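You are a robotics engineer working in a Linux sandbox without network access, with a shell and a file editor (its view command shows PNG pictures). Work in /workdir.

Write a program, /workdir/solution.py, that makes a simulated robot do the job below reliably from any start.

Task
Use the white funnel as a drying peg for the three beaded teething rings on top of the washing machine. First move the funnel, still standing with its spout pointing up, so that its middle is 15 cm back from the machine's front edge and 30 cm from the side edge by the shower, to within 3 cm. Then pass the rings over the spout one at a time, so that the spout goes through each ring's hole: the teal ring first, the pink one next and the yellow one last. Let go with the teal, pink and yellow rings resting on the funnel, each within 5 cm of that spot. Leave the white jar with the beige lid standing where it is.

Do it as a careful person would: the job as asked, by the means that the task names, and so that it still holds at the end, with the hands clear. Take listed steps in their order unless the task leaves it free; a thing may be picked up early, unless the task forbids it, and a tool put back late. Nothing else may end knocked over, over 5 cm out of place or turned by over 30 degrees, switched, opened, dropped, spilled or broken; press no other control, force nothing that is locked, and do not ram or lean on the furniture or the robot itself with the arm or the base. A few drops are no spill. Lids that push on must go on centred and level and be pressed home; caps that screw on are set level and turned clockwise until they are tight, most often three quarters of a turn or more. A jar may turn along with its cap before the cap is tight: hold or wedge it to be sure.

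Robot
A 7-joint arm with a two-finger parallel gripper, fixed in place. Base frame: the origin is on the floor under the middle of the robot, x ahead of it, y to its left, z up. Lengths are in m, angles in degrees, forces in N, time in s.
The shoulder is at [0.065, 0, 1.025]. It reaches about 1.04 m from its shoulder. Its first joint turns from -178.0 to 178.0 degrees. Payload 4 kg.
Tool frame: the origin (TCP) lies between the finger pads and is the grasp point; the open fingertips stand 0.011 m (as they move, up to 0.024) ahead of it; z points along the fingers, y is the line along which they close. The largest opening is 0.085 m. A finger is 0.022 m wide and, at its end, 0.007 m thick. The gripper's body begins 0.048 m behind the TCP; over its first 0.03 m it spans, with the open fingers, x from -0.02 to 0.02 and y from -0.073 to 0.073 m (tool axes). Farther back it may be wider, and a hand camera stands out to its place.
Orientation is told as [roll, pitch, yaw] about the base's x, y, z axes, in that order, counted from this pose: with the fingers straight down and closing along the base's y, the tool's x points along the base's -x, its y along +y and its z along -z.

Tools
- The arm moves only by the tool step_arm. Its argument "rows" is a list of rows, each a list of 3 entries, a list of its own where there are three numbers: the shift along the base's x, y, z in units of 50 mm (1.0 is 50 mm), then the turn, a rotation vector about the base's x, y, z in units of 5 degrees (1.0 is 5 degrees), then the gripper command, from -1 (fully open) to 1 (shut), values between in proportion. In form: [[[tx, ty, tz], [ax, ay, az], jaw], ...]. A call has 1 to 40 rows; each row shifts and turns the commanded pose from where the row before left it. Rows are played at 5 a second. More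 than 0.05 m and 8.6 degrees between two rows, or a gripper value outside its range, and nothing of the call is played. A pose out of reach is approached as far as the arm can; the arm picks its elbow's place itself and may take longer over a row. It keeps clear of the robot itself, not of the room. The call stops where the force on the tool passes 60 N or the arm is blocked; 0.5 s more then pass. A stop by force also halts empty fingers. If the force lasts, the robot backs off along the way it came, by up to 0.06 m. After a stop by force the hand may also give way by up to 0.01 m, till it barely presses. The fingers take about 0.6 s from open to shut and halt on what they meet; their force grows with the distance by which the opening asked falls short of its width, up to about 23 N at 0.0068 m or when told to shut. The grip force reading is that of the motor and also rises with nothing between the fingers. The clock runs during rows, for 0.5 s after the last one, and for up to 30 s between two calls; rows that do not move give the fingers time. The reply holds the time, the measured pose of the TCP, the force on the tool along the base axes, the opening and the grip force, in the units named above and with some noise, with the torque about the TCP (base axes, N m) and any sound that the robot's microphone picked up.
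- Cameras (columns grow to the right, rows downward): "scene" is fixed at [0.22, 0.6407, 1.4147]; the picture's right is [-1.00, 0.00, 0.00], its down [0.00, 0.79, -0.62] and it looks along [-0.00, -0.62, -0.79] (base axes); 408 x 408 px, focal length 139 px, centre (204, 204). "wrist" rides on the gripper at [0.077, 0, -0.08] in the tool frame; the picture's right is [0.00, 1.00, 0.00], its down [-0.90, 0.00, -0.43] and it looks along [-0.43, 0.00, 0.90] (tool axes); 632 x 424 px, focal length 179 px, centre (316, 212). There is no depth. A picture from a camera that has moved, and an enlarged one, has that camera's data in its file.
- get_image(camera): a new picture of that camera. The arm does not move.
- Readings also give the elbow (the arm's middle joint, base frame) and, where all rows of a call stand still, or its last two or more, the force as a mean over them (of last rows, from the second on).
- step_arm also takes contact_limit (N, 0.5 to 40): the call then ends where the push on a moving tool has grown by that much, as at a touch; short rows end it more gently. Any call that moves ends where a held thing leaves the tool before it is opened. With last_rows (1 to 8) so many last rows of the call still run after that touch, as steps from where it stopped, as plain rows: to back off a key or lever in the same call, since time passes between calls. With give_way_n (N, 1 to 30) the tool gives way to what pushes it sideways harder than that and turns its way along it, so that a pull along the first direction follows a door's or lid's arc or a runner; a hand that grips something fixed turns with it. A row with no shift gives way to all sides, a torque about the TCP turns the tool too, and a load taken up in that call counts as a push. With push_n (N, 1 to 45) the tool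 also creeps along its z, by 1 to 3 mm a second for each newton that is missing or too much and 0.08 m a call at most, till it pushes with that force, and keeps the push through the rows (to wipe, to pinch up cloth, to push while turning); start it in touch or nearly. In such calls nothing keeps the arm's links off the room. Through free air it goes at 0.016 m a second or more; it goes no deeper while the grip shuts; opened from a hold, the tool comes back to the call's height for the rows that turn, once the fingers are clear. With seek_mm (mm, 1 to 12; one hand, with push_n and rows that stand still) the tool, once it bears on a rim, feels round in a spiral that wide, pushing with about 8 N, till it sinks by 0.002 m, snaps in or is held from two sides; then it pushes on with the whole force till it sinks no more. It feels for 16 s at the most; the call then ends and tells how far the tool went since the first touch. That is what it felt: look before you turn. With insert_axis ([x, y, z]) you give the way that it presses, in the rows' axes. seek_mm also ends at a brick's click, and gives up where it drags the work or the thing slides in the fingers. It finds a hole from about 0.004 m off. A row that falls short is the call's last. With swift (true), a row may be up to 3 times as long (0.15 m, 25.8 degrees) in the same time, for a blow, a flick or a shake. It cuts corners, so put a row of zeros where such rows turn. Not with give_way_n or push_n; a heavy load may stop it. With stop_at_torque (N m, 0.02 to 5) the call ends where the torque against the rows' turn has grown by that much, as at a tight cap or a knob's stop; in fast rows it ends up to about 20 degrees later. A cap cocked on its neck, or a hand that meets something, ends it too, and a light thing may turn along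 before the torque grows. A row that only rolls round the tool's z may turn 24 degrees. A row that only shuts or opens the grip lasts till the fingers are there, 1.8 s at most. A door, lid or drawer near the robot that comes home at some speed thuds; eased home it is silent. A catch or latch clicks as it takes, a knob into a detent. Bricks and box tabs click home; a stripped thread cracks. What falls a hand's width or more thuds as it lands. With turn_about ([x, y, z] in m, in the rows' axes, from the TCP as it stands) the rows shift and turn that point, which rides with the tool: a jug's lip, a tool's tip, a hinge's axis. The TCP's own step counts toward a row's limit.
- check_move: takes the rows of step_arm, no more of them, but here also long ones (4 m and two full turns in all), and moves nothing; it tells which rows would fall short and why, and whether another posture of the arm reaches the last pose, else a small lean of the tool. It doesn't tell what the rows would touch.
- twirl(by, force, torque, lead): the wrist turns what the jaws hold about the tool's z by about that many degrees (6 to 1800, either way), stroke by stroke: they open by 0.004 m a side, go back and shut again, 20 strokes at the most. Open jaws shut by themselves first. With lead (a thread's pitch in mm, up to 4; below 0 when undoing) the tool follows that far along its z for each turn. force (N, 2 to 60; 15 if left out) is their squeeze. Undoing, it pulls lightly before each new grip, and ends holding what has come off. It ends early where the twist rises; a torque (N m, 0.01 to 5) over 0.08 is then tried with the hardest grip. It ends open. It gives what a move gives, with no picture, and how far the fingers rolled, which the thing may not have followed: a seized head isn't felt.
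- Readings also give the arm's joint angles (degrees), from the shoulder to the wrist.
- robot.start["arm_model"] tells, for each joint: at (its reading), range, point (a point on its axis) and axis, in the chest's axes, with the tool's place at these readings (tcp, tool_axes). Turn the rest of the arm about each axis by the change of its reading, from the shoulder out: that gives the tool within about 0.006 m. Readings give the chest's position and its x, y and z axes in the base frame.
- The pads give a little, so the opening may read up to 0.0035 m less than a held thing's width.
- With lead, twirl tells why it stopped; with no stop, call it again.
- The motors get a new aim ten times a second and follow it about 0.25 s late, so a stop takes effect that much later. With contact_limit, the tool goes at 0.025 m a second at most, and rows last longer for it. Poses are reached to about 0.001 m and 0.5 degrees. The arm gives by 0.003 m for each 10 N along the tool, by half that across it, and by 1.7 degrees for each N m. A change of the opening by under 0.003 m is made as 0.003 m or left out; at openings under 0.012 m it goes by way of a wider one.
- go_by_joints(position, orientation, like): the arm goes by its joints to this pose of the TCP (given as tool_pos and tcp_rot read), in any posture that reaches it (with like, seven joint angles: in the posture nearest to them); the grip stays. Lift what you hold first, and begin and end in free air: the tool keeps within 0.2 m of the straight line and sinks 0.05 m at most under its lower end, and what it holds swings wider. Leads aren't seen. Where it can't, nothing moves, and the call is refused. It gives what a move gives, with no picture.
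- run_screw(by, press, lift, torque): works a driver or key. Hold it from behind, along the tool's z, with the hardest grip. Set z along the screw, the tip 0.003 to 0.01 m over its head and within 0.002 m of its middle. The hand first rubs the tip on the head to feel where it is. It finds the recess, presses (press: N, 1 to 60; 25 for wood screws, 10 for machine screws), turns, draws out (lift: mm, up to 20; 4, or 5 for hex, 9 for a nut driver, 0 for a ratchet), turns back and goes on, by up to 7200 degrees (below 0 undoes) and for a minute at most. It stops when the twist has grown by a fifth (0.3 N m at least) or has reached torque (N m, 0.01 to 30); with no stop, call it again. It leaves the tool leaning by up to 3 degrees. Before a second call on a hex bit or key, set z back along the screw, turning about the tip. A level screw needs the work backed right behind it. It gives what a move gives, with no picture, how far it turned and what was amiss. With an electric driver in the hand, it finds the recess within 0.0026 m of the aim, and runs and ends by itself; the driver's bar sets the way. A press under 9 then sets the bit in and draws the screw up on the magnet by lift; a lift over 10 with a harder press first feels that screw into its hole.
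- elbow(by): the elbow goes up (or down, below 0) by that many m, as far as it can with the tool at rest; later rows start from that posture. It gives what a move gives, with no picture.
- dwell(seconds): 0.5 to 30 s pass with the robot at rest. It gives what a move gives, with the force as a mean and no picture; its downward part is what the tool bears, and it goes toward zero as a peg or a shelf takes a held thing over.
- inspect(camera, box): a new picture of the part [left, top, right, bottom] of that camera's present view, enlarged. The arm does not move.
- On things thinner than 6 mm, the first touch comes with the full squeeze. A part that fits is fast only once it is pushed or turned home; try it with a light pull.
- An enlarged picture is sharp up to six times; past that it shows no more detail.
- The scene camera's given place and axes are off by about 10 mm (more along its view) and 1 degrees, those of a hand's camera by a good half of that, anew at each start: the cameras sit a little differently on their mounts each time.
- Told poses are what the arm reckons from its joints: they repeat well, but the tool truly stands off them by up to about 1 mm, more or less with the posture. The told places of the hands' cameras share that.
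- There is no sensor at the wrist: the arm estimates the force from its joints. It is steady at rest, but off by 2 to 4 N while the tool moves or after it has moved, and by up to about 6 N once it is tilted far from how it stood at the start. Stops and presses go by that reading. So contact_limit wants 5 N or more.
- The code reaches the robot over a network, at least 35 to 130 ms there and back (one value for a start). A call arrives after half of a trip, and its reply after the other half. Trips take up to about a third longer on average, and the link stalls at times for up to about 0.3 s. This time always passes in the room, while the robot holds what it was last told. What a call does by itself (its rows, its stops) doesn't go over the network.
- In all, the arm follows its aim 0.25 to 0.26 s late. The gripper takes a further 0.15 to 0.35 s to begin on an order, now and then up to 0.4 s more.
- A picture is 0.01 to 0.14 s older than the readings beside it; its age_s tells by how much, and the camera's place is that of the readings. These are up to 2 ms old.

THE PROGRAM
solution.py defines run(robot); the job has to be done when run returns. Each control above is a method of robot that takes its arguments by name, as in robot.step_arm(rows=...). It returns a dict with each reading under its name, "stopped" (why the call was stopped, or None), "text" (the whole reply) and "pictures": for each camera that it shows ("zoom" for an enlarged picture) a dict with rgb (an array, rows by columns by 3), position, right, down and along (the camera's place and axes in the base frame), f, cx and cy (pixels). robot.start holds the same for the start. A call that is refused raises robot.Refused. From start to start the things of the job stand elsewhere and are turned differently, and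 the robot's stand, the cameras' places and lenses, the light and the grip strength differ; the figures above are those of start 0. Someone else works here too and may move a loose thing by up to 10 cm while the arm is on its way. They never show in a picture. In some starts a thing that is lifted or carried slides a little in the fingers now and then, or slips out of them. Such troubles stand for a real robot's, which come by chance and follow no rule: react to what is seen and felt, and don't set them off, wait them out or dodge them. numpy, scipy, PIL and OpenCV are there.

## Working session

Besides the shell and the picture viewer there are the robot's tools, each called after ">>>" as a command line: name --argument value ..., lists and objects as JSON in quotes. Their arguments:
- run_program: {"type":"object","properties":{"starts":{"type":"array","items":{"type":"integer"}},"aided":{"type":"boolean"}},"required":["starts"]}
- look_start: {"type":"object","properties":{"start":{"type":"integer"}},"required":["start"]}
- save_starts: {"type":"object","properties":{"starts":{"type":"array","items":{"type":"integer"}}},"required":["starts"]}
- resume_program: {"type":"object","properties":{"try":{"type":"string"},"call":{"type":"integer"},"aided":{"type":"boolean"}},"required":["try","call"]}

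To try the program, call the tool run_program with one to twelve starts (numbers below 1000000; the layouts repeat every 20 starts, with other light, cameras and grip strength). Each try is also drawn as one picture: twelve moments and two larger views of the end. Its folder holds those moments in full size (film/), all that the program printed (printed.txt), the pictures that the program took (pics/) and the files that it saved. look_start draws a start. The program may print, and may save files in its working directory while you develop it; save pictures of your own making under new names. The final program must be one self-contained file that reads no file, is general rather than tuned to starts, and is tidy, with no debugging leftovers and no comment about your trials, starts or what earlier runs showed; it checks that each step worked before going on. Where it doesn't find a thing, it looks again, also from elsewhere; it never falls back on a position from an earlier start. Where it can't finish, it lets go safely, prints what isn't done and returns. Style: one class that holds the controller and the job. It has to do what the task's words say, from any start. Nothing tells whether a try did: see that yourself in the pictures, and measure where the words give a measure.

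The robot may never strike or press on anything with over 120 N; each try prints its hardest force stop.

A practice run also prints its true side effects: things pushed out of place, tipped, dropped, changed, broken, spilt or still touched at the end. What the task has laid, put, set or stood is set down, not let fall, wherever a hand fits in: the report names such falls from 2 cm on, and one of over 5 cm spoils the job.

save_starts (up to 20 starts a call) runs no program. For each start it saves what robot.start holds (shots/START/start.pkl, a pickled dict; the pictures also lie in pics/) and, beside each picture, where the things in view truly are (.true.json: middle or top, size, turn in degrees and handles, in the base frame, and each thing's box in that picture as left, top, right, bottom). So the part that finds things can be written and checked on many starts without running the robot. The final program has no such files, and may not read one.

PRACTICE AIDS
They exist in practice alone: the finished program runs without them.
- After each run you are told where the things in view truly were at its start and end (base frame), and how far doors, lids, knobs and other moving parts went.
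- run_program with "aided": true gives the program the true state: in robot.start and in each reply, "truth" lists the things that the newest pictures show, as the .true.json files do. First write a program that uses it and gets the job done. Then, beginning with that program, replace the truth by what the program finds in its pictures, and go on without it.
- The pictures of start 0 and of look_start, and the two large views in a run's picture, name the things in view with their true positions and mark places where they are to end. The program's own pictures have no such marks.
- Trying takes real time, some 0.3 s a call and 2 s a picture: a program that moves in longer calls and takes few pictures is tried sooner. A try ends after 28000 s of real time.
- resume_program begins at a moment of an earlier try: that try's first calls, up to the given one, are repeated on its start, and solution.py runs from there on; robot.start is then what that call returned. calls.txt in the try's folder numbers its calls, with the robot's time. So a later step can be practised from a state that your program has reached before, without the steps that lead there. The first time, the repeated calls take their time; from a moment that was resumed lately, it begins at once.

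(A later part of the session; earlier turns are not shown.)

```bash
cd /workdir && ls && wc -l part1.py part2.py trace.py.txt && cat part1.py
```

```text
build.sh
dev.py
grip.pkl
mont.py
mounts.pkl
part1.py
part2.py
pics
runs
shots
solution.py
start0
t1.py
t2.py
t3.py
t4.py
t5.py
t6.py
t7.py
trace.py.txt
v
vis.py
  350 part1.py
  447 part2.py
   47 trace.py.txt
  844 total
"""Stand the funnel on its spot on the washing machine and pass three rings over its spout.

Everything is located with the wrist camera, whose mount is first calibrated on the outline of
the open gripper. The hand works tilted, so that the camera looks straight down and the spout
passes beside the palm while a ring is lowered all the way to its seat.
Lengths are in metres and angles in degrees unless a name says otherwise.
"""

import cv2
import numpy as np
from scipy.ndimage import map_coordinates
from scipy.optimize import least_squares
from scipy.spatial.transform import Rotation

# The job.
ORDER = ("teal", "pink", "yellow")
SPOT_FROM_FRONT = 0.15
SPOT_FROM_SIDE = 0.30

# The washing machine; the cabinet and the shower screen are measured from its front and side edge.
TOP_Z = 0.85
TOP_WIDTH = 0.60
CABINET_FROM_FRONT = 0.345
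SCREEN_FROM_SIDE = 0.06

# The things on it.
FUNNEL_RADIUS = 0.0575
CONE_HEIGHT = 0.07
SPOUT_RADIUS = 0.008
SPOUT_Z = TOP_Z + 0.125
JAR_RADIUS = 0.046
LID_RADIUS = 0.033
LID_Z = TOP_Z + 0.147
BEADS = 11
BEAD_CIRCLE = 0.0278
BEAD_RADIUS = 0.0092
RING_RADIUS = BEAD_CIRCLE + BEAD_RADIUS
RING_HEIGHT = 0.017
RING_Z = TOP_Z + RING_HEIGHT / 2
FIRST_SEAT_Z = TOP_Z + 0.058

# Direction and least strength of each colour in the white-balanced chroma plane.
HUES = {"teal": (207, 0.15), "pink": (10, 0.075), "yellow": (84, 0.28), "beige": (78, 0.04)}

# The nominal wrist camera (its place, and its right, down and along axes) in the tool frame.
CAMERA_PLACE = np.array([0.0764, -0.0004, -0.0784])
CAMERA_AXES = np.array([[0, 1, 0], [-0.9027, 0, -0.4302], [-0.4302, 0, 0.9027]])

# Straight edges in the outline of one half of the open gripper: end points in the tool frame, mm.
GRIPPER_EDGES = np.array([
    [[6.5, -43.1, 10.8], [-6.5, -43.25, 11.1]],
    [[-11.55, -43.4, 4.0], [-10.65, -42.9, -25.0]],
    [[-10.9, -46.2, -26.65], [-10.45, -44.3, -26.9]],
    [[9.9, -14.8, -48.9], [9.9, -8.5, -48.9]],
    [[9.95, -6.9, -49.25], [9.9, -1.5, -50.65]],
    [[10.15, -15.4, -49.8], [10.05, -15.4, -50.6]],
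    [[7.2, -56.05, -23.5], [7.2, -56.05, -13.0]],
])

# The robot and how it is driven.
SHOULDER = np.array([0.065, 0.0, 1.025])
WRIST_BEHIND_TCP = 0.31
WRIST_REACH = (0.26, 0.70)
FULL_OPENING = 0.085
SPOUT_OPENING = 0.045
TILT = 25.0
TRAVEL_Z = LID_Z + 0.04
TOUCH = 7.0
ROW_TIME, ROW_SHIFT, ROW_TURN, MOST_ROWS = 0.2, 0.05, 5.0, 40

UP = np.array([0.0, 0.0, 1.0])


# ---------------------------------------------------------------- geometry

def level(heading):
    """The horizontal unit vector of a heading."""
    return np.array([np.cos(np.radians(heading)), np.sin(np.radians(heading)), 0.0])


def bearing(vector):
    """The heading of a vector."""
    return np.degrees(np.arctan2(vector[1], vector[0]))


def wrapped(angle):
    return (angle + 180.0) % 360.0 - 180.0


def at_height(point, z):
    return np.array([point[0], point[1], z])


def apart(a, b):
    """Horizontal distance."""
    return np.linalg.norm(np.asarray(a)[..., :2] - np.asarray(b)[..., :2], axis=-1)


def plane_grid(centre, heading, half_width, half_depth, step):
    """Points of a level grid whose columns run to the right of the heading and rows along it."""
    across = np.arange(-round(half_width / step), round(half_width / step) + 1) * step
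    along = np.arange(-round(half_depth / step), round(half_depth / step) + 1) * step
    return centre + across[None, :, None] * level(heading - 90) + along[:, None, None] * level(heading)


def attitude(heading, tilt):
    """Tool axes (columns) with the fingers leaning forward along the heading and the camera on top."""
    sin, cos = np.sin(np.radians(tilt)), np.cos(np.radians(tilt))
    ahead = level(heading)
    return np.column_stack([cos * ahead + sin * UP, level(heading - 90), sin * ahead - cos * UP])


def hand_balls(opening):
    """The hand, its camera and the wrist as balls (x, y, z, radius) in the tool frame."""
    half = opening / 2
    tip = 0.011 + 0.013 * np.sqrt(max(0.0, 1 - opening / FULL_OPENING))
    side = [(x, half + 0.0035, tip - 0.0035, 0.004) for x in (-0.0075, 0, 0.0075)]
    side += [(x, half + 0.007, tip - back, 0.007) for x in (-0.005, 0.005) for back in (0.015, 0.028)]
    side += [(x, half + 0.014, tip - 0.045, 0.014) for x in (-0.006, 0.006)]
    side += [(0, 0.042 + half / 4, -0.063, 0.022), (0, 0.045, -0.09, 0.022), (0, 0.02, -0.068, 0.02),
             (0.055, 0.025, -0.17, 0.03)]
    middle = [(0.083, 0, -0.092, 0.03), (0.055, 0, -0.115, 0.02), (0, 0, -0.11, 0.042), (0, 0, -0.16, 0.048),
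              (0, 0, -0.22, 0.05), (0, 0, -WRIST_BEHIND_TCP, 0.065)]
    return np.vstack([side, np.array(side) * [1, -1, 1, 1], middle])


def off_post(points, post):
    """Distance of points from an upright cylinder, given as (place, radius, height of its top)."""
    place, radius, top = post
    beside, above = apart(points, place) - radius, points[..., 2] - top
    return np.hypot(np.maximum(beside, 0), np.maximum(above, 0)) + np.minimum(np.maximum(beside, above), 0)


def seat_z(number):
    """Height of a ring's centre on the funnel; the lowest ring has number 0."""
    return FIRST_SEAT_Z + number * RING_HEIGHT


# ---------------------------------------------------------------- pictures

def on_mount(position, axes, mount):
    """A camera's place and axes, corrected by a shift and a rotation vector in its own frame."""
    return position + mount[:3] @ axes, Rotation.from_rotvec(mount[3:6]).as_matrix() @ axes


def make_view(picture, mount):
    """A picture's camera geometry with its brightness and white-balanced chroma."""
    told = np.array([picture["right"], picture["down"], picture["along"]], float)
    position, axes = on_mount(np.array(picture["position"], float), told, mount)
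    rgb = cv2.GaussianBlur(np.asarray(picture["rgb"], np.float32), (0, 0), 0.7)
    grey = rgb.mean(2) + 1e-3
    bright = grey >= np.percentile(grey, 60)
    white = np.median(rgb[bright] / grey[bright][:, None], 0)
    full = float(np.percentile(grey, 90))
    log = np.log(rgb / white / full + 0.04)
    chroma = np.dstack([log[..., 0] - log[..., 1], (log[..., 0] + log[..., 1]) / 2 - log[..., 2]])
    return {"position": position, "axes": axes, "f": picture["f"], "grey": grey / full, "chroma": chroma,
            "centre": np.array([picture["cx"], picture["cy"]]) - 0.5}


def project(view, points):
    local = (np.asarray(points) - view["position"]) @ view["axes"].T
    return view["centre"] + view["f"] * local[..., :2] / np.maximum(local[..., 2:], 1e-3)


def rays(view, pixels):
    flat = (np.asarray(pixels, float) - view["centre"]) / view["f"]
    way = np.concatenate([flat, np.ones_like(flat[..., :1])], -1) @ view["axes"]
    return way / np.linalg.norm(way, axis=-1, keepdims=True)


def sample(view, image, grid, outside=0.0):
    """The image as it appears on a grid of points in the room."""
    pixels = np.clip(project(view, grid), -1e4, 1e4).astype(np.float32)
    return cv2.remap(image.astype(np.float32), pixels, None, cv2.INTER_LINEAR,
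                     borderMode=cv2.BORDER_CONSTANT, borderValue=outside)


def blurred(image, sigma):
    return cv2.GaussianBlur(image, (0, 0), sigma)


def band_mean(image, inner, outer):
    """At each pixel, the mean over the band between two radii (in pixels)."""
    span = np.arange(-int(outer) - 1, int(outer) + 2)
    radius = np.hypot(span[:, None], span[None, :])
    kernel = ((radius >= inner) & (radius <= outer)).astype(np.float32)
    return cv2.filter2D(image, -1, kernel / kernel.sum(), borderType=cv2.BORDER_CONSTANT)


def peak(score, grid):
    """The grid point with the highest score, and that score."""
    index = np.unravel_index(np.argmax(score), score.shape)
    return grid[index].copy(), float(score[index])


def colour_mask(view, colour):
    hue, least = HUES[colour]
    along, across = view["chroma"] @ level(hue)[:2], view["chroma"] @ level(hue + 90)[:2]
    mask = (along > least + 0.02 / view["grey"]) & (np.abs(across) < 0.03 + 0.4 * along)
    if colour == "beige":
        return mask & (along < HUES["yellow"][1]) & (view["grey"] > 0.6)
    return mask & (view["grey"] > 0.1)


# ---------------------------------------------------------------- finding things

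def fit_mount(view):
    """The camera's mounting error, from the open gripper's outline against a bright ground.

    Returns the mount and the share of the modelled outline that it explains.
    """
    dark = (cv2.resize(view["grey"], None, fx=2, fy=2, interpolation=cv2.INTER_CUBIC) < 0.42).astype(np.uint8)
    field = cv2.distanceTransform(1 - dark, cv2.DIST_L2, 5) - cv2.distanceTransform(dark, cv2.DIST_L2, 5)
    field = blurred((field - np.sign(field) / 2) / 2, 1.5)
    half = np.linspace(GRIPPER_EDGES[:, 0], GRIPPER_EDGES[:, 1], 8).reshape(-1, 3) / 1000
    outline = np.vstack([half, half * [1, -1, 1]])

    def off_outline(points, position=CAMERA_PLACE, axes=CAMERA_AXES):
        pixels = project(dict(view, position=position, axes=axes), points) * 2 + 0.5
        return map_coordinates(field, [pixels[..., 1], pixels[..., 0]], order=1, cval=50.0)

    def misfit(x):
        return off_outline(outline, *on_mount(CAMERA_PLACE, CAMERA_AXES, x)) - x[6]

    span = np.linspace(-0.018, 0.018, 25)
    shifts = np.stack(np.meshgrid(span, span, span), -1).reshape(-1, 3)
    rough = np.minimum(np.abs(off_outline(outline[::3] - (shifts @ CAMERA_AXES)[:, None])), 10).mean(1)
    fits = []
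    for shift in shifts[np.argsort(rough)[:4]]:
        x = np.r_[shift, np.zeros(4)]
        for tolerance in (4.0, 1.5, 0.5):
            fit = least_squares(lambda x: np.r_[misfit(x), 10 * x[3:6], x[6]], x, loss="cauchy",
                                f_scale=tolerance, x_scale=[1e-3] * 3 + [3e-3] * 3 + [1], max_nfev=40)
            x = fit.x
        fits.append(fit)
    best = min(fits, key=lambda fit: fit.cost).x
    return best[:6], float(np.mean(np.abs(misfit(best)) < 0.7))


def find_top(view, near, headings, reach, step):
    """The machine's top as a bright rectangle, with the middle of its front edge within reach of near.

    Returns that middle, the heading from the front to the back, and how clear the edges are (to 1).
    """
    wide, deep, gap = round(TOP_WIDTH / 2 / step), round(0.14 / step), max(1, round(0.004 / step))
    best = (near, headings[0], -1.0)
    for heading in headings:
        grid = plane_grid(near, heading, reach + 0.32, reach + 0.30, step)
        grey = sample(view, view["grey"], grid, np.nan)

        def rise(axis):
            before, after = np.roll(grey, gap, axis), np.roll(grey, -gap, axis)
            return np.nan_to_num(np.tanh((after - before) / 0.25) * (np.maximum(before, after) > 0.7))

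        front = cv2.blur(rise(0), (2 * wide + 1, 1))
        sides = np.roll(cv2.blur(rise(1), (1, 2 * deep + 1)), -deep, 0)
        score = (front + np.roll(sides, wide, 1) - np.roll(sides, -wide, 1)) / 3
        middle, clear = peak(np.where(apart(grid, near) <= reach, score, -1), grid)
        if clear > best[2]:
            best = (middle, heading, clear)
    return best


def spot_ring(view, colour, grid, step):
    """Where on the grid a ring of this colour lies, and how complete it looks (to 1)."""
    mask = sample(view, colour_mask(view, colour), grid)
    score = (band_mean(mask, (BEAD_CIRCLE - 0.006) / step, (BEAD_CIRCLE + 0.006) / step)
             - 0.5 * band_mean(mask, 0, 0.012 / step)
             - band_mean(mask, (RING_RADIUS + 0.006) / step, (RING_RADIUS + 0.016) / step))
    return peak(score, grid)


def spot_lid(view, grid, step):
    """Where on the grid the jar's beige lid is, and how complete it looks (to 1)."""
    mask = sample(view, colour_mask(view, "beige"), grid)
    score = (band_mean(mask, 0, LID_RADIUS / step)
             - 0.5 * band_mean(mask, LID_RADIUS / step + 1, (LID_RADIUS + 0.012) / step))
    return peak(score, grid)


def hole_map(view, grid, step):
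    """How much each grid point looks like the spout's dark hole with its bright lip all round."""
    grey = sample(view, view["grey"], grid)
    lip = cv2.dilate(grey, np.ones((3, 3), np.uint8))
    shifts = [np.round(level(angle)[:2] * 0.0055 / step).astype(int) for angle in range(0, 360, 30)]
    around = np.min([np.roll(lip, tuple(shift), (0, 1)) for shift in shifts], 0)
    return (around - band_mean(grey, 0, 0.0035 / step)) / (around + 0.15)


def rim_map(view, grid, step):
    """How much of the thin shadow round the funnel's rim shows about each grid point (to 1)."""
    grey = np.log(sample(view, view["grey"], grid) + 0.05)
    shadow = np.tanh((blurred(grey, 0.005 / step) - blurred(grey, 0.001 / step)) / 0.015)
    return (band_mean(shadow, FUNNEL_RADIUS / step, (FUNNEL_RADIUS + 0.004) / step)
            - band_mean(shadow, (FUNNEL_RADIUS - 0.007) / step, (FUNNEL_RADIUS - 0.002) / step)) / 2


def spot_funnel(view, grid, step):
    """Where on the grid (at the spout's height) an upright funnel stands, and how clearly."""
    slack = np.ones((5, 5), np.uint8)
    rim = cv2.dilate(rim_map(view, grid - (SPOUT_Z - TOP_Z) * UP, step), slack)
    return peak(rim * (1 + 2 * np.clip(hole_map(view, grid, step), 0, 1)), grid)


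def bead_centres(centre, lean, phase):
    """The beads of a ring that leans by a rotation vector (rad) and is turned by phase (rad)."""
    angles = phase + np.arange(BEADS) * 2 * np.pi / BEADS
    flat = BEAD_CIRCLE * np.column_stack([np.cos(angles), np.sin(angles), np.zeros(BEADS)])
    return centre + Rotation.from_rotvec([lean[0], lean[1], 0]).apply(flat)


def fit_ring(view, colour, near):
    """Fits a circle of beads to the outline of a ring of this colour, starting from near.

    Returns its centre, normal, the heading of one bead and the share of the outline that fits;
    None if no such ring shows.
    """
    mask = cv2.medianBlur(colour_mask(view, colour).astype(np.uint8), 5)
    edge = (mask > cv2.erode(mask, np.ones((3, 3), np.uint8)))
    edge &= cv2.erode(view["grey"], np.ones((9, 9), np.uint8)) > 0.09
    way = rays(view, np.argwhere(edge)[:, ::-1])
    way = way[np.linalg.norm(np.cross(way, near - view["position"]), axis=1) < RING_RADIUS + 0.02]
    if len(way) < 150:
        return None
    way = way[::max(1, len(way) // 250)]

    def misfit(x):
        beads = bead_centres(x[:3], x[3:5], x[5]) - view["position"]
        nearest = ((beads ** 2).sum(1) - (way @ beads.T) ** 2).min(1)
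        return 1000 * (np.sqrt(np.maximum(nearest, 0)) - x[6])

    def solve(x, tolerance):
        return least_squares(lambda x: np.r_[misfit(x), 2 * x[3:5], 3000 * (x[6] - BEAD_RADIUS)], x, loss="cauchy",
                             f_scale=tolerance, x_scale=[1e-3] * 3 + [0.05] * 3 + [1e-3], max_nfev=25)

    def share(fit):
        return float(np.mean(np.abs(misfit(fit.x)) < 0.8))

    fits = []
    for lean in ((0, 0), (0.5, 0), (-0.5, 0), (0, 0.5), (0, -0.5)):
        for phase in np.arange(3) * 2 * np.pi / BEADS / 3:
            fits.append(solve(solve(np.r_[near, lean, phase, BEAD_RADIUS], 3.0).x, 0.5))
        best = min(fits, key=lambda fit: fit.cost)
        if share(best) > 0.85:
            break
    if share(best) < 0.5:
        return None
    return {"centre": best.x[:3], "normal": Rotation.from_rotvec([*best.x[3:5], 0]).apply(UP),
            "bead": np.degrees(best.x[5]), "share": share(best)}
```

```bash
cd /workdir && cat part2.py && cat trace.py.txt && cat build.sh
```

```text
# ---------------------------------------------------------------- the job

class RingPegJob:
    """Drives the arm and does the job. A step that cannot go on raises RuntimeError."""

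    def __init__(self, robot):
        self.robot = robot
        self.lens = robot.start["pictures"]["wrist"]
        self.mount = np.zeros(6)
        self.opening = FULL_OPENING
        self.heading = bearing(robot.start["tool_pos"] - SHOULDER) + robot.start["joint angles"][6]
        self.read(robot.start)
        self.front = None       # middle of the top's front edge
        self.back = None        # heading from the machine's front to its back
        self.funnel = None      # tip of the spout
        self.jar = None
        self.loose = {}         # colour: centre of each ring that is not on the funnel
        self.stack = []         # colours on the funnel, lowest first
        self.held = None        # "funnel" or a ring's colour

    # ------------------------------------------------------------ motion

    def read(self, reply):
        self.position = np.array(reply["tool_pos"], float)
        self.axes = Rotation.from_euler("xyz", reply["tcp_rot"], degrees=True).as_matrix() * [-1, 1, -1]
        self.heading += wrapped(bearing(self.axes[:, 1]) + 90 - self.heading)
        self.tilt = np.degrees(np.arctan2(self.axes[2, 0], -self.axes[2, 2]))
        self.width = reply["width"]

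    def play(self, steps, **options):
        """Plays (shift, rotation vector) steps at the present opening; False if they were cut short."""
        jaw = 1 - 2 * self.opening / FULL_OPENING
        rows = [[(shift / ROW_SHIFT).tolist(), (turn / ROW_TURN).tolist(), jaw] for shift, turn in steps]
        for first in range(0, len(rows), MOST_ROWS):
            reply = self.robot.step_arm(rows=rows[first:first + MOST_ROWS], **options)
            self.read(reply)
            if reply["stopped"]:
                return False
        return True

    def move(self, position, heading=None, tilt=TILT, speed=0.15, **options):
        """Eases along a straight line to a pose; False if it was stopped or fell short."""
        heading = self.heading if heading is None else heading
        shift = position - self.position
        turn = np.array([heading - self.heading, tilt - self.tilt])
        roll = Rotation.from_matrix(self.axes @ attitude(self.heading, self.tilt).T).as_rotvec()
        swing = np.linalg.norm(turn) + np.degrees(np.linalg.norm(roll))
        count = int(np.ceil(max(np.linalg.norm(shift) / speed / ROW_TIME, swing / 5, 1)))
        done = np.r_[(1 - np.cos(np.linspace(0, np.pi, count + 1))) / 2, 1]
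        poses = [Rotation.from_rotvec(roll * (1 - part))
                 * Rotation.from_matrix(attitude(*([self.heading, self.tilt] + part * turn))) for part in done]
        steps = [(shift * part, (after * before.inv()).as_rotvec(degrees=True))
                 for part, before, after in zip(np.diff(done), poses, poses[1:])]
        return self.play(steps, **options) and np.linalg.norm(position - self.position) < 0.005

    def settle_at(self, position, heading=None, tilt=TILT):
        """Moves slowly to a pose nearby and corrects what the arm falls short by."""
        for _ in range(3):
            if not self.move(position, heading, tilt, speed=0.06):
                return False
            if np.linalg.norm(position - self.position) < 0.0008:
                break
        return True

    def set_opening(self, opening):
        self.opening = opening
        self.play([(np.zeros(3), np.zeros(3))] * 4)

    def let_go(self, opening=FULL_OPENING):
        self.set_opening(opening)
        self.held = None

    def rise(self):
        """Straight up until the hand is over everything on the top."""
        return self.position[2] > TRAVEL_Z - 0.005 or self.move(at_height(self.position, TRAVEL_Z), tilt=self.tilt)

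    def travel(self, position, heading, tilt=TILT):
        """Up, then over the things to a pose at or above the travel height."""
        return self.rise() and self.move(position, heading, tilt)

    # ------------------------------------------------------------ planning

    def on_top(self, right, back, z):
        """The point so far right of the front edge's middle and so far back from it."""
        return at_height(self.front + right * level(self.back - 90) + back * level(self.back), z)

    def top_coordinates(self, points):
        return (points - self.front) @ level(self.back - 90), (points - self.front) @ level(self.back)

    def inside_edges(self, points):
        """How far points lie inside the free part of the top."""
        right, back = self.top_coordinates(points)
        return np.minimum(TOP_WIDTH / 2 - np.abs(right), np.minimum(back, CABINET_FROM_FRONT - back))

    def spot(self):
        """Where the funnel belongs; the shower is on the right of the machine."""
        return self.on_top(TOP_WIDTH / 2 - SPOT_FROM_SIDE, SPOT_FROM_FRONT, SPOUT_Z)

    def posts(self, ignore=()):
        """The things on the top as upright cylinders."""
        posts = [(centre, RING_RADIUS, 2 * centre[2] - TOP_Z)
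                 for colour, centre in self.loose.items() if colour not in ignore]
        if self.jar is not None:
            posts.append((self.jar, JAR_RADIUS, LID_Z))
        if self.funnel is not None and "funnel" not in ignore:
            radii = np.linspace(FUNNEL_RADIUS, SPOUT_RADIUS, 6)
            tops = np.r_[TOP_Z + np.arange(1, 6) * CONE_HEIGHT / 5, SPOUT_Z]
            posts += [(self.funnel, radius, top) for radius, top in zip(radii, tops)]
            if self.stack:
                posts.append((self.funnel, RING_RADIUS, seat_z(len(self.stack) - 0.5)))
        return posts

    def room(self, positions, heading, opening, ignore):
        """The least gap that the hand has to things, cabinet and shower screen at each position."""
        balls = hand_balls(opening)
        centres = positions[..., None, :] + balls[:, :3] @ attitude(heading, TILT).T
        right, back = self.top_coordinates(centres)
        gaps = [CABINET_FROM_FRONT - back, TOP_WIDTH / 2 + SCREEN_FROM_SIDE - right]
        gaps += [off_post(centres, post) for post in self.posts(ignore)]
        return (np.min(gaps, 0) - balls[:, 3]).min(-1)

    def best_heading(self, positions, opening, ignore, among=None):
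        """The heading that leaves the hand room at all positions and suits the arm."""
        positions = np.atleast_2d(positions)
        outward = bearing(positions.mean(0) - SHOULDER)

        def merit(heading):
            reach = np.linalg.norm(positions - WRIST_BEHIND_TCP * attitude(heading, TILT)[:, 2] - SHOULDER, axis=1)
            ease = min(reach.min() - WRIST_REACH[0], WRIST_REACH[1] - reach.max(), 0.015)
            room = self.room(positions, heading, opening, ignore).min()
            return 2 * min(room, 0.008) + min(room, 0.025) + ease - 1e-4 * abs(heading - outward)

        offsets = np.arange(-100.0, 101, 4) if among is None else wrapped(np.asarray(among) - outward)
        return max(outward + offsets[np.abs(offsets) <= 110], key=merit)

    def gap_to_things(self, points, radius, ignore, above=TOP_Z):
        """The gap that a disc, carried at a height, has to the things at each of the points."""
        gaps = [apart(points, place) - size - radius for place, size, top in self.posts(ignore) if top > above]
        return np.min(gaps + [np.ones(points.shape[:-1])], 0)

    def funnel_target(self):
        """The spot, shifted a little if something stands very close to it, and the gap there."""
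        places = plane_grid(self.spot(), self.back, 0.016, 0.016, 0.002).reshape(-1, 3)
        places = places[apart(places, self.spot()) <= 0.0161]
        gaps = self.gap_to_things(places, FUNNEL_RADIUS, ["funnel"])
        best = np.argmax(2 * np.minimum(gaps, 0.008) - apart(places, self.spot()))
        return places[best], gaps[best]

    def funnel_route(self, target):
        """The lowest lift and a corner point with which the funnel gets to the target untouched."""
        corners = plane_grid(self.on_top(0, 0.16, SPOUT_Z), self.back, 0.24, 0.10, 0.02).reshape(-1, 3)
        corners = np.vstack([(self.funnel + target) / 2, corners])
        ways = np.concatenate([np.linspace(self.funnel, corners, 20), np.linspace(corners, target, 20)])
        length = apart(corners, self.funnel) + apart(corners, target)
        for lift in (0.008, RING_HEIGHT + 0.012, LID_Z - TOP_Z + 0.015):
            gaps = self.gap_to_things(ways, FUNNEL_RADIUS, ["funnel"], TOP_Z + lift - 0.005)
            clear = gaps.min(0) >= min(0.012, gaps[0, 0] - 0.001, gaps[-1, 0] - 0.001)
            if clear.any():
                break
        return lift, corners[np.argmin(length + ~clear)]

    def free_place(self, colour):
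        """A place on the top, near the hand and off the funnel's spot, with room for a ring."""
        places = plane_grid(self.on_top(0, 0.16, RING_Z), self.back, 0.24, 0.10, 0.01).reshape(-1, 3)
        gaps = np.minimum(self.gap_to_things(places, RING_RADIUS, [colour]),
                          apart(places, self.spot()) - FUNNEL_RADIUS - RING_RADIUS)
        return places[np.argmax(np.minimum(gaps, 0.04) - 0.1 * apart(places, self.position))]

    # ------------------------------------------------------------ seeing

    def look(self):
        return make_view(self.robot.get_image(camera="wrist")["pictures"]["wrist"], self.mount)

    def enlarge(self, middle, half_height):
        """An enlarged view of the part of the wrist picture round a pixel."""
        size = np.array(self.lens["rgb"].shape[1::-1])
        half = size * min(0.5, max(half_height / size[1], 1 / 12))
        middle = np.clip(middle, half, size - half)
        box = np.round(np.r_[middle - half, middle + half]).astype(int).tolist()
        return make_view(self.robot.inspect(camera="wrist", box=box)["pictures"]["zoom"], self.mount)

    def look_at(self, point, radius):
        """An enlarged view of everything within a radius of a point."""
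        position, axes = on_mount(self.position + self.axes @ CAMERA_PLACE, CAMERA_AXES @ self.axes.T, self.mount)
        camera = {"position": position, "axes": axes, "f": self.lens["f"],
                  "centre": np.array([self.lens["cx"], self.lens["cy"]])}
        depth = max((point - position) @ axes[2], 0.02)
        return self.enlarge(project(camera, point), self.lens["f"] * radius / depth)

    def top_grid(self, z, step):
        return plane_grid(self.on_top(0, 0.165, z), self.back, 0.35, 0.215, step)

    def find_machine(self):
        """Looks round from near the shoulder for a top of the machine's size with rings on it."""
        first = make_view(self.lens, self.mount)
        grid = plane_grid(at_height(SHOULDER, RING_Z), 0, 0.9, 0.9, 0.004)
        ring, clear = max((spot_ring(first, colour, grid, 0.004) for colour in ORDER), key=lambda seen: seen[1])
        outward = bearing((ring if clear > 0.6 else self.position) - SHOULDER)
        for azimuth in outward + np.array([0, -30, 30, -60, 60]):
            self.move(at_height(SHOULDER + 0.3 * level(azimuth), TOP_Z + 0.35), azimuth)
            view = self.look()
            rings = [centre for centre, clear in (spot_ring(view, colour, grid, 0.004) for colour in ORDER)
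                     if clear > 0.6]
            if rings:
                near = at_height(np.mean(rings, 0), TOP_Z)
                headings = bearing(near - SHOULDER) + np.arange(-60, 61, 2.0)
                self.front, self.back, clear = find_top(view, near, headings, 0.4, 0.005)
                if clear > 0.35 and min(self.inside_edges(np.array(rings))) > -0.02:
                    return
        raise RuntimeError("the washing machine's top was not found")

    def calibrate(self):
        """Finds how the wrist camera sits on its mount, with the white top behind the gripper."""
        height, width = self.lens["rgb"].shape[:2]
        for right in (0.0, -0.07, 0.07):
            self.travel(self.on_top(right, 0.19, TRAVEL_Z + 0.02), self.back, 50.0)
            self.mount = np.zeros(6)
            self.mount, share = fit_mount(self.enlarge(np.array([width / 2, height * 0.75]), height / 4))
            if share > 0.75:
                return
        raise RuntimeError("the wrist camera could not be calibrated")

    def measure_top(self):
        for back in (0.0, 0.05, -0.04):
            self.travel(self.on_top(0, back, TOP_Z + 0.33), self.back)
            front, heading, clear = find_top(self.look(), self.front, self.back + np.arange(-4, 4.1, 0.5), 0.04, 0.002)
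            if clear > 0.4:
                self.front, self.back = front, heading
                return
        raise RuntimeError("the edges of the machine's top are not clear")

    def note_things(self, view):
        """Takes note of the jar and the loose rings that a view shows; returns their names."""
        seen = set()
        lid, clear = spot_lid(view, self.top_grid(LID_Z, 0.002), 0.002)
        if clear > 0.6:
            self.jar = lid
            seen.add("jar")
        grid = self.top_grid(RING_Z, 0.002)
        for colour in ORDER:
            centre, clear = spot_ring(view, colour, grid, 0.002)
            if clear > 0.6 and colour != self.held and colour not in self.stack:
                self.loose[colour] = centre
                seen.add(colour)
        return seen

    def survey(self):
        """Looks over the whole top, from other places too while something is missing."""
        missing = {"jar", "funnel", *ORDER} - set(self.stack)
        for right, back in ((0, 0), (0.14, 0.04), (-0.14, 0.04), (0, 0.12)):
            place = self.on_top(right, back, TOP_Z + 0.33)
            if np.linalg.norm(place - self.position) > 0.005:
                self.travel(place, self.back)
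            missing -= self.note_things(self.look())
            if "funnel" in missing:
                view = self.look_at(self.on_top(0, 0.15, TOP_Z), 0.27)
                tip, clear = spot_funnel(view, self.top_grid(SPOUT_Z, 0.001), 0.001)
                if clear > 0.55:
                    self.funnel = tip
                    missing.remove("funnel")
            if not missing:
                break
        return missing

    def see_spout(self, view, reach):
        """The spout's tip, if a view shows it within reach of where it was last seen."""
        grid = plane_grid(self.funnel, self.back, reach, reach, 0.0004)
        holes = blurred(hole_map(view, grid, 0.0004), 1.5)
        tip, clear = peak(holes, grid)
        if clear < 0.3:
            return None
        weights = np.maximum(holes - 0.7 * clear, 0) * (apart(grid, tip) < 0.004)
        return np.tensordot(weights, grid, 2) / weights.sum()

    def hover_over_funnel(self, heading):
        """Brings the camera straight over the spout and measures it; returns that view, or None."""
        for _ in range(3):
            camera = attitude(heading, TILT) @ CAMERA_PLACE
            self.travel(at_height(self.funnel - camera, TRAVEL_Z + 0.01), heading)
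            view = self.look_at(at_height(self.funnel, TOP_Z), 0.10)
            tip = self.see_spout(view, 0.04)
            if tip is None:
                return None
            moved, self.funnel = apart(tip, self.funnel), tip
            if moved < 0.012:
                return view
        return None

    # ------------------------------------------------------------ the funnel

    def move_funnel(self):
        """Takes the funnel by its spout and carries it, just off the top, to its spot."""
        grip_z = max(SPOUT_Z - 0.015, seat_z(len(self.stack) - 0.5) + 0.03)
        ends = np.array([at_height(self.funnel, grip_z), at_height(self.spot(), grip_z)])
        heading = self.best_heading(np.linspace(*ends, 6), SPOUT_OPENING, ["funnel"])
        if self.hover_over_funnel(heading) is None:
            return
        self.note_things(self.look())
        target, gap = self.funnel_target()
        if gap < 0.002:
            return
        lift, corner = self.funnel_route(target)
        to_grip = (grip_z - SPOUT_Z) * UP - 0.004 * level(heading)
        self.opening = SPOUT_OPENING
        self.settle_at(at_height(self.funnel + to_grip, SPOUT_Z + 0.04), heading)
        tip = self.see_spout(self.look_at(self.funnel, 0.035), 0.02)
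        if tip is None or apart(tip, self.funnel) > 0.008:
            return
        self.funnel = tip
        if not self.move(tip + to_grip, heading, speed=0.05, contact_limit=TOUCH):
            return
        self.set_opening(0.0)
        if not 0.006 < self.width < 0.022:
            self.let_go(SPOUT_OPENING)
            return
        self.held = "funnel"
        for point in (tip, corner, target):
            if not self.move(point + to_grip + lift * UP, heading, speed=0.06) or self.width < 0.006:
                break
        self.set_down()

    def set_down(self):
        """Lowers the funnel onto the top, where the hand is, and lets go."""
        grip_z = max(SPOUT_Z - 0.015, seat_z(len(self.stack) - 0.5) + 0.03)
        if self.width > 0.006:
            self.move(at_height(self.position, grip_z), speed=0.03, contact_limit=TOUCH)
        self.let_go(SPOUT_OPENING)
        self.funnel = at_height(self.position + 0.004 * level(self.heading), SPOUT_Z)

    # ------------------------------------------------------------ the rings

    def ring_grip(self, centre, heading):
        """The TCP for pads that span a ring at its widest, just clear of what it lies on."""
        return centre + 0.012 * UP - 0.0025 * level(heading)

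    def pick_ring(self, colour):
        """Grips a ring across its outside; True if it is in the hand."""
        centre = self.loose[colour]
        heading = self.best_heading(self.ring_grip(centre, self.back), FULL_OPENING, [colour])
        self.opening = FULL_OPENING
        self.travel(at_height(centre - 0.02 * level(heading), TRAVEL_Z), heading)
        self.note_things(self.look())
        ring = fit_ring(self.look_at(self.loose[colour], 0.07), colour, self.loose[colour])
        if ring is None:
            return False
        centre = self.loose[colour] = self.resting_centre(ring)
        among = ring["bead"] + 90 + np.arange(2 * BEADS) * 180 / BEADS
        heading = self.best_heading(self.ring_grip(centre, heading), FULL_OPENING, [colour], among)
        self.move(at_height(self.ring_grip(centre, heading), TRAVEL_Z), heading)
        self.move(self.ring_grip(centre, heading) + 0.035 * UP, heading, speed=0.1)
        ring = fit_ring(self.look_at(centre, 0.055), colour, centre)
        if ring is None or apart(ring["centre"], centre) > 0.008:
            return False
        centre = self.loose[colour] = self.resting_centre(ring)
        grip = self.ring_grip(centre, heading)
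        if not (self.settle_at(grip + 0.022 * UP, heading)
                and self.move(grip, heading, speed=0.03, contact_limit=TOUCH)):
            return False
        self.set_opening(0.0)
        if not self.has_ring():
            self.let_go()
            return False
        self.held = colour
        return True

    def resting_centre(self, ring):
        if ring["normal"][2] > np.cos(np.radians(10)) and ring["centre"][2] < RING_Z + 0.008:
            return at_height(ring["centre"], RING_Z)
        return ring["centre"]

    def has_ring(self):
        return 0.055 < self.width < 0.079

    def see_held_ring(self):
        """The held ring as it sits in the fingers now, and the view that shows it."""
        expected = self.position - self.ring_grip(np.zeros(3), self.heading)
        view = self.look_at(expected, 0.06)
        return (fit_ring(view, self.held, expected) if self.has_ring() else None), view

    def carry_to_spout(self, heading):
        """Carries the held ring low toward the funnel, then up and over the spout."""
        low = self.position + (RING_HEIGHT + 0.01) * UP
        way = np.linspace(low, at_height(self.funnel, low[2]), 40)
        free = ((self.room(way, self.heading, self.width, [self.held]) > 0.012)
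                & (self.gap_to_things(way, RING_RADIUS, [self.held]) > 0.015))
        last = max(0, np.argmin(free) - 1)
        over = self.ring_grip(self.funnel + 0.03 * UP, heading)
        return (self.move(low, speed=0.06) and (last < 2 or self.move(way[last], speed=0.08))
                and self.move(at_height(self.position, over[2]), speed=0.1) and self.move(over, heading, speed=0.08))

    def thread_ring(self, colour):
        """Passes the held ring over the spout, lowers it to its seat and lets go."""
        seat = at_height(self.funnel, seat_z(len(self.stack)))
        heading = self.best_heading(self.ring_grip(seat, self.back), FULL_OPENING, ["funnel", colour])
        if not self.carry_to_spout(heading):
            return False
        for _ in range(4):
            ring, view = self.see_held_ring()
            tip = self.see_spout(view, 0.02)
            if ring is None or tip is None:
                return False
            self.funnel = tip
            miss = at_height(tip - ring["centre"], 0)
            if np.linalg.norm(miss) < 0.002:
                break
            self.settle_at(self.position + miss, heading)
        else:
            return False
        drop = ring["centre"][2] - seat[2]
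        self.move(self.position + miss - drop * UP, heading, speed=0.04, contact_limit=TOUCH)
        self.see_held_ring()
        self.let_go()
        self.see_held_ring()
        return True

    # ------------------------------------------------------------ the whole job

    def run(self):
        self.find_machine()
        self.calibrate()
        self.measure_top()
        for _ in range(3):
            self.survey()
            if apart(self.funnel, self.spot()) < 0.02:
                break
            self.move_funnel()
        for colour in ORDER:
            for _ in range(3):
                if self.pick_ring(colour):
                    if self.thread_ring(colour):
                        break
                    return
                self.survey()
            self.stack.append(colour)
            del self.loose[colour]
            view = self.hover_over_funnel(self.heading)
            if view is not None:
                fit_ring(view, colour, at_height(self.funnel, seat_z(len(self.stack) - 1)))
        self.survey()
        self.travel(self.on_top(0, 0.03, TRAVEL_Z), self.back, 55)
        self.look_at(self.funnel - 0.05 * UP, 0.08)


def run(robot):
    RingPegJob(robot).run()


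_LOG = []
def _short(x):
    if isinstance(x, dict):
        return '{view}' if 'grey' in x else '{' + ' '.join(f'{k}={_short(v)}' for k, v in x.items()) + '}'
    if isinstance(x, np.ndarray):
        return str(np.round(x, 4).tolist()) if x.size < 8 else 'arr'
    if isinstance(x, (tuple, list)):
        return '(' + ', '.join(_short(v) for v in x) + ')'
    if isinstance(x, (float, np.floating)):
        return f'{x:.4g}'
    return str(x)
def _traced(name, f, skip, args=True):
    def g(*a, **k):
        r = f(*a, **k)
        _LOG.append(f"{name}({_short(a[skip:])[1:-1] if args else ''}) -> {_short(r)}")
        return r
    return g
for _n in ('fit_ring', 'fit_mount'):
    globals()[_n] = _traced(_n, globals()[_n], 1)
for _n in ('find_top', 'spot_funnel'):
    globals()[_n] = _traced(_n, globals()[_n], 1, False)
for _n in ('see_spout', 'funnel_target', 'funnel_route', 'survey', 'pick_ring', 'thread_ring', 'note_things', 'move_funnel', 'free_place', 'lay_ring', 'check_ring', 'best_heading'):
    if hasattr(RingPegJob, _n):
        setattr(RingPegJob, _n, _traced(_n, getattr(RingPegJob, _n), 1, _n not in ('best_heading', 'see_spout', 'note_things')))
class _Spy:
    def __init__(s, robot):
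        s.r = robot; s.start = robot.start; s.Refused = robot.Refused; s.n = 0
    def __getattr__(s, name):
        def g(**k):
            r = getattr(s.r, name)(**k); s.n += 1
            if 'tool_pos' in r:
                extra = [l for l in r['text'].split('\n') if l.split(':')[0] not in ('clock', 'tool_pos', 'tcp_rot', 'wrist_force', 'torque', 'width', 'grasp_force', 'joint angles', 'elbow', 'chest position', 'chest axes')]
                _LOG.append(f"#{s.n} t={r['clock']} n={len(k.get('rows', []))}{'c' if 'contact_limit' in k else ''} {r['tool_pos']} {r['tcp_rot']} F{r['wrist_force']} w={r['width']} g={r['grasp_force']} j={[round(j) for j in r['joint angles']]} {r['stopped'] or ''} {extra or ''}")
            else:
                _LOG.append(f'#{s.n} {name}')
            if r.get('truth') and name != 'step_arm':
                _LOG.append('    truth ' + ' '.join(f"{t['name'][:4]}{t['centre']}/{t.get('tilt')}" for t in r['truth'] if t['name'] in ('funnel', 'teething ring')))
            return r
        return g
_run = run
def run(robot):
    try:
        _run(_Spy(robot))
    finally:
        open('trace.txt', 'w').write('\n'.join(_LOG) + '\n')
#!/bin/bash
cd /workdir; cat part1.py part2.py > solution.py; [ "$1" = final ] || cat trace.py.txt >> solution.py; python3 -c "import solution"
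```

```bash
cd /workdir && wc runs/004_start3/trace.txt && head -90 runs/004_start3/trace.txt | cut -c1-330
```

```text
  368  5283 36715 runs/004_start3/trace.txt
#1 t=5.7 n=25 [0.1891, 0.2728, 1.2004] [0.1, 25.0, -114.3] F[-1.3, -0.7, -0.3] w=0.0853 g=0.1 j=[57, -19, -4, 98, -3, 76, 5]  ["joints allow a turn about the tool's z of: [160.0, -240.0]"]
#2 get_image
    truth funn[0.508, 0.291, 0.912]/0 teet[0.292, 0.496, 0.858]/0 teet[0.472, 0.559, 0.858]/0 teet[0.39, 0.433, 0.858]/0
find_top() -> ([0.3875, 0.2525, 0.85], 45.27, 0.9128)
#3 t=9.6 n=14 [0.5216, 0.3872, 1.0568] [-0.2, 50.0, -135.0] F[-4.0, -1.9, -0.5] w=0.0853 g=0.2 j=[38, 15, 2, 110, -51, 10, 56]  ["joints allow a turn about the tool's z of: [250.0, -240.0]"]
#4 inspect
    truth funn[0.508, 0.291, 0.912]/0 teet[0.292, 0.496, 0.858]/0 teet[0.472, 0.559, 0.858]/0 teet[0.39, 0.433, 0.858]/0
fit_mount() -> ([0.001, 0.0002, 0.0057, -0.0033, -0.0005, -0.0076], 0.9821)
#5 t=12.3 n=9 [0.3875, 0.2525, 1.1808] [0.0, 25.1, -134.9] F[-1.0, 0.8, -0.6] w=0.0853 g=0.0 j=[70, -6, 32, 92, 0, 68, 7]  ["joints allow a turn about the tool's z of: [180.0, -230.0]"]
#6 get_image
    truth funn[0.508, 0.291, 0.912]/0 teet[0.292, 0.496, 0.858]/0 teet[0.472, 0.559, 0.858]/0 teet[0.39, 0.433, 0.858]/0
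find_top() -> ([0.3918, 0.2539, 0.85], 44.77, 0.7665)
#7 get_image
    truth funn[0.508, 0.291, 0.912]/0 teet[0.292, 0.496, 0.858]/0 teet[0.472, 0.559, 0.858]/0 teet[0.39, 0.433, 0.858]/0
note_things() -> {'pink', 'teal', 'yellow', 'jar'}
#8 inspect
    truth funn[0.508, 0.291, 0.912]/0 teet[0.292, 0.496, 0.858]/0 teet[0.472, 0.559, 0.858]/0 teet[0.39, 0.433, 0.858]/0
spot_funnel() -> ([0.5086, 0.2909, 0.975], 1.387)
survey() -> set()
best_heading() -> 36.57
#9 t=14.9 n=7 [0.4799, 0.2689, 1.0463] [-0.1, 24.7, -143.3] F[-1.0, -0.4, -0.2] w=0.0853 g=0.0 j=[63, 11, 39, 101, -16, 46, 19]  ["joints allow a turn about the tool's z of: [230.0, -170.0]"]
#10 inspect
    truth funn[0.508, 0.291, 0.912]/0 teet[0.292, 0.496, 0.858]/0 teet[0.472, 0.559, 0.858]/0 teet[0.39, 0.433, 0.858]/0
see_spout() -> [0.508, 0.2915, 0.975]
#11 get_image
    truth funn[0.508, 0.291, 0.912]/0 teet[0.292, 0.496, 0.858]/0 teet[0.472, 0.559, 0.858]/0 teet[0.39, 0.433, 0.858]/0
note_things() -> {'pink', 'teal', 'yellow', 'jar'}
funnel_target() -> ([0.4982, 0.3596, 0.975], 0.03555)
funnel_route([0.4982, 0.3596, 0.975]) -> (0.008, [0.5031, 0.3255, 0.975])
#12 t=16.7 n=5 [0.5042, 0.2898, 1.0146] [0.2, 25.1, -143.1] F[-0.2, -0.6, -1.0] w=0.0452 g=0.2 j=[59, 18, 36, 100, -22, 42, 23]  ["joints allow a turn about the tool's z of: [230.0, -220.0]"]
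#13 t=17.7 n=2 [0.505, 0.2891, 1.0149] [0.2, 25.1, -143.6] F[-1.9, 0.5, -0.4] w=0.0452 g=0.0 j=[60, 18, 36, 100, -21, 42, 23]  ["joints allow a turn about the tool's z of: [230.0, -220.0]"]
#14 inspect
    truth funn[0.508, 0.291, 0.912]/0 teet[0.292, 0.496, 0.858]/0 teet[0.472, 0.559, 0.858]/0 teet[0.39, 0.433, 0.858]/0
see_spout() -> [0.5355, 0.2914, 0.975]
move_funnel() -> None
#15 t=18.7 n=2 [0.5044, 0.2892, 1.0373] [-0.3, 25.3, -143.8] F[-0.9, -0.9, -0.6] w=0.0452 g=0.1 j=[60, 16, 37, 98, -20, 45, 21]  ["joints allow a turn about the tool's z of: [230.0, -170.0]"]
#16 t=21.0 n=8 [0.3922, 0.2542, 1.1803] [0.1, 25.1, -135.3] F[-1.8, -1.2, -0.3] w=0.0452 g=0.1 j=[69, -5, 31, 91, 0, 68, 8]  ["joints allow a turn about the tool's z of: [180.0, -170.0]"]
#17 get_image
    truth funn[0.508, 0.291, 0.912]/0 teet[0.292, 0.496, 0.858]/0 teet[0.472, 0.559, 0.858]/0 teet[0.39, 0.433, 0.858]/0
note_things() -> {'pink', 'teal', 'yellow', 'jar'}
#18 inspect
    truth funn[0.508, 0.291, 0.912]/0 teet[0.292, 0.496, 0.858]/0 teet[0.472, 0.559, 0.858]/0 teet[0.39, 0.433, 0.858]/0
spot_funnel() -> ([0.5086, 0.2923, 0.975], 1.405)
survey() -> set()
best_heading() -> 36.63
#19 t=23.3 n=7 [0.4799, 0.2701, 1.0468] [-0.1, 24.9, -143.4] F[-0.3, -0.3, -0.7] w=0.0452 g=0.1 j=[64, 11, 40, 101, -16, 46, 19]  ["joints allow a turn about the tool's z of: [230.0, -170.0]"]
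#20 inspect
    truth funn[0.508, 0.291, 0.912]/0 teet[0.292, 0.496, 0.858]/0 teet[0.472, 0.559, 0.858]/0 teet[0.39, 0.433, 0.858]/0
see_spout() -> [0.5081, 0.2914, 0.975]
#21 get_image
    truth funn[0.508, 0.291, 0.912]/0 teet[0.292, 0.496, 0.858]/0 teet[0.472, 0.559, 0.858]/0 teet[0.39, 0.433, 0.858]/0
note_things() -> {'pink', 'teal', 'yellow', 'jar'}
funnel_target() -> ([0.4982, 0.3596, 0.975], 0.03555)
funnel_route([0.4982, 0.3596, 0.975]) -> (0.008, [0.5032, 0.3255, 0.975])
#22 t=25.1 n=5 [0.5052, 0.2897, 1.0149] [0.0, 24.9, -143.4] F[-1.7, -1.7, 0.0] w=0.0452 g=0.0 j=[60, 18, 37, 100, -22, 43, 24]  ["joints allow a turn about the tool's z of: [230.0, -220.0]"]
#23 inspect
    truth funn[0.508, 0.291, 0.912]/0 teet[0.292, 0.496, 0.858]/0 teet[0.472, 0.559, 0.858]/0 teet[0.39, 0.433, 0.858]/0
see_spout() -> [0.5356, 0.2913, 0.975]
move_funnel() -> None
#24 t=26.2 n=2 [0.5048, 0.2895, 1.0376] [-0.1, 24.9, -143.4] F[-0.9, -0.1, -0.6] w=0.0452 g=0.0 j=[61, 16, 38, 97, -20, 46, 22]  ["joints allow a turn about the tool's z of: [230.0, -170.0]"]
#25 t=28.3 n=8 [0.3916, 0.2539, 1.1802] [0.1, 24.8, -135.1] F[0.2, -0.3, -1.0] w=0.0452 g=0.1 j=[70, -5, 32, 91, 0, 68, 8]  ["joints allow a turn about the tool's z of: [180.0, -230.0]"]
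#26 get_image
    truth funn[0.508, 0.291, 0.912]/0 teet[0.292, 0.496, 0.858]/0 teet[0.472, 0.559, 0.858]/0 teet[0.39, 0.433, 0.858]/0
note_things() -> {'pink', 'teal', 'yellow', 'jar'}
#27 inspect
    truth funn[0.508, 0.291, 0.912]/0 teet[0.292, 0.496, 0.858]/0 teet[0.472, 0.559, 0.858]/0 teet[0.39, 0.433, 0.858]/0
spot_funnel() -> ([0.5079, 0.2916, 0.975], 1.347)
survey() -> set()
best_heading() -> 36.62
#28 t=30.6 n=7 [0.4791, 0.2695, 1.0458] [0.3, 25.1, -143.2] F[-1.5, -1.0, 0.0] w=0.0452 g=0.0 j=[64, 11, 39, 102, -16, 45, 19]  ["joints allow a turn about the tool's z of: [230.0, -170.0]"]
#29 inspect
    truth funn[0.508, 0.291, 0.912]/0 teet[0.292, 0.496, 0.858]/0 teet[0.472, 0.559, 0.858]/0 teet[0.39, 0.433, 0.858]/0
see_spout() -> [0.508, 0.2917, 0.975]
#30 get_image
    truth funn[0.508, 0.291, 0.912]/0 teet[0.292, 0.496, 0.858]/0 teet[0.472, 0.559, 0.858]/0 teet[0.39, 0.433, 0.858]/0
note_things() -> {'pink', 'teal', 'yellow', 'jar'}
funnel_target() -> ([0.4982, 0.3596, 0.975], 0.03555)
funnel_route([0.4982, 0.3596, 0.975]) -> (0.008, [0.5031, 0.3256, 0.975])
#31 t=32.4 n=5 [0.505, 0.2892, 1.0152] [-0.5, 25.0, -143.5] F[-1.4, -1.0, -0.4] w=0.0452 g=0.1 j=[59, 18, 36, 100, -23, 43, 24]  ["joints allow a turn about the tool's z of: [230.0, -220.0]"]
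#32 inspect
    truth funn[0.508, 0.291, 0.912]/0 teet[0.292, 0.496, 0.858]/0 teet[0.472, 0.559, 0.858]/0 teet[0.39, 0.433, 0.858]/0
see_spout() -> [0.5355, 0.2915, 0.975]
move_funnel() -> None
best_heading() -> 65.64
#33 t=33.5 n=2 [0.5047, 0.2893, 1.0378] [0.3, 25.1, -143.2] F[-1.1, -0.5, -0.5] w=0.0853 g=0.0 j=[61, 16, 38, 98, -20, 46, 21]  ["joints allow a turn about the tool's z of: [230.0, -170.0]"]
#34 t=36.3 n=11 [0.2831, 0.4807, 1.0369] [0.0, 24.9, -114.7] F[-1.6, -1.2, -1.4] w=0.0853 g=0.0 j=[86, 15, 28, 97, -13, 45, 12]  ["joints allow a turn about the tool's z of: [90.0, -230.0]"]
#35 get_image
    truth funn[0.508, 0.291, 0.912]/0 teet[0.292, 0.496, 0.858]/0 teet[0.472, 0.559, 0.858]/0 teet[0.39, 0.433, 0.858]/0
note_things() -> {'pink', 'teal', 'yellow'}
#36 inspect
```

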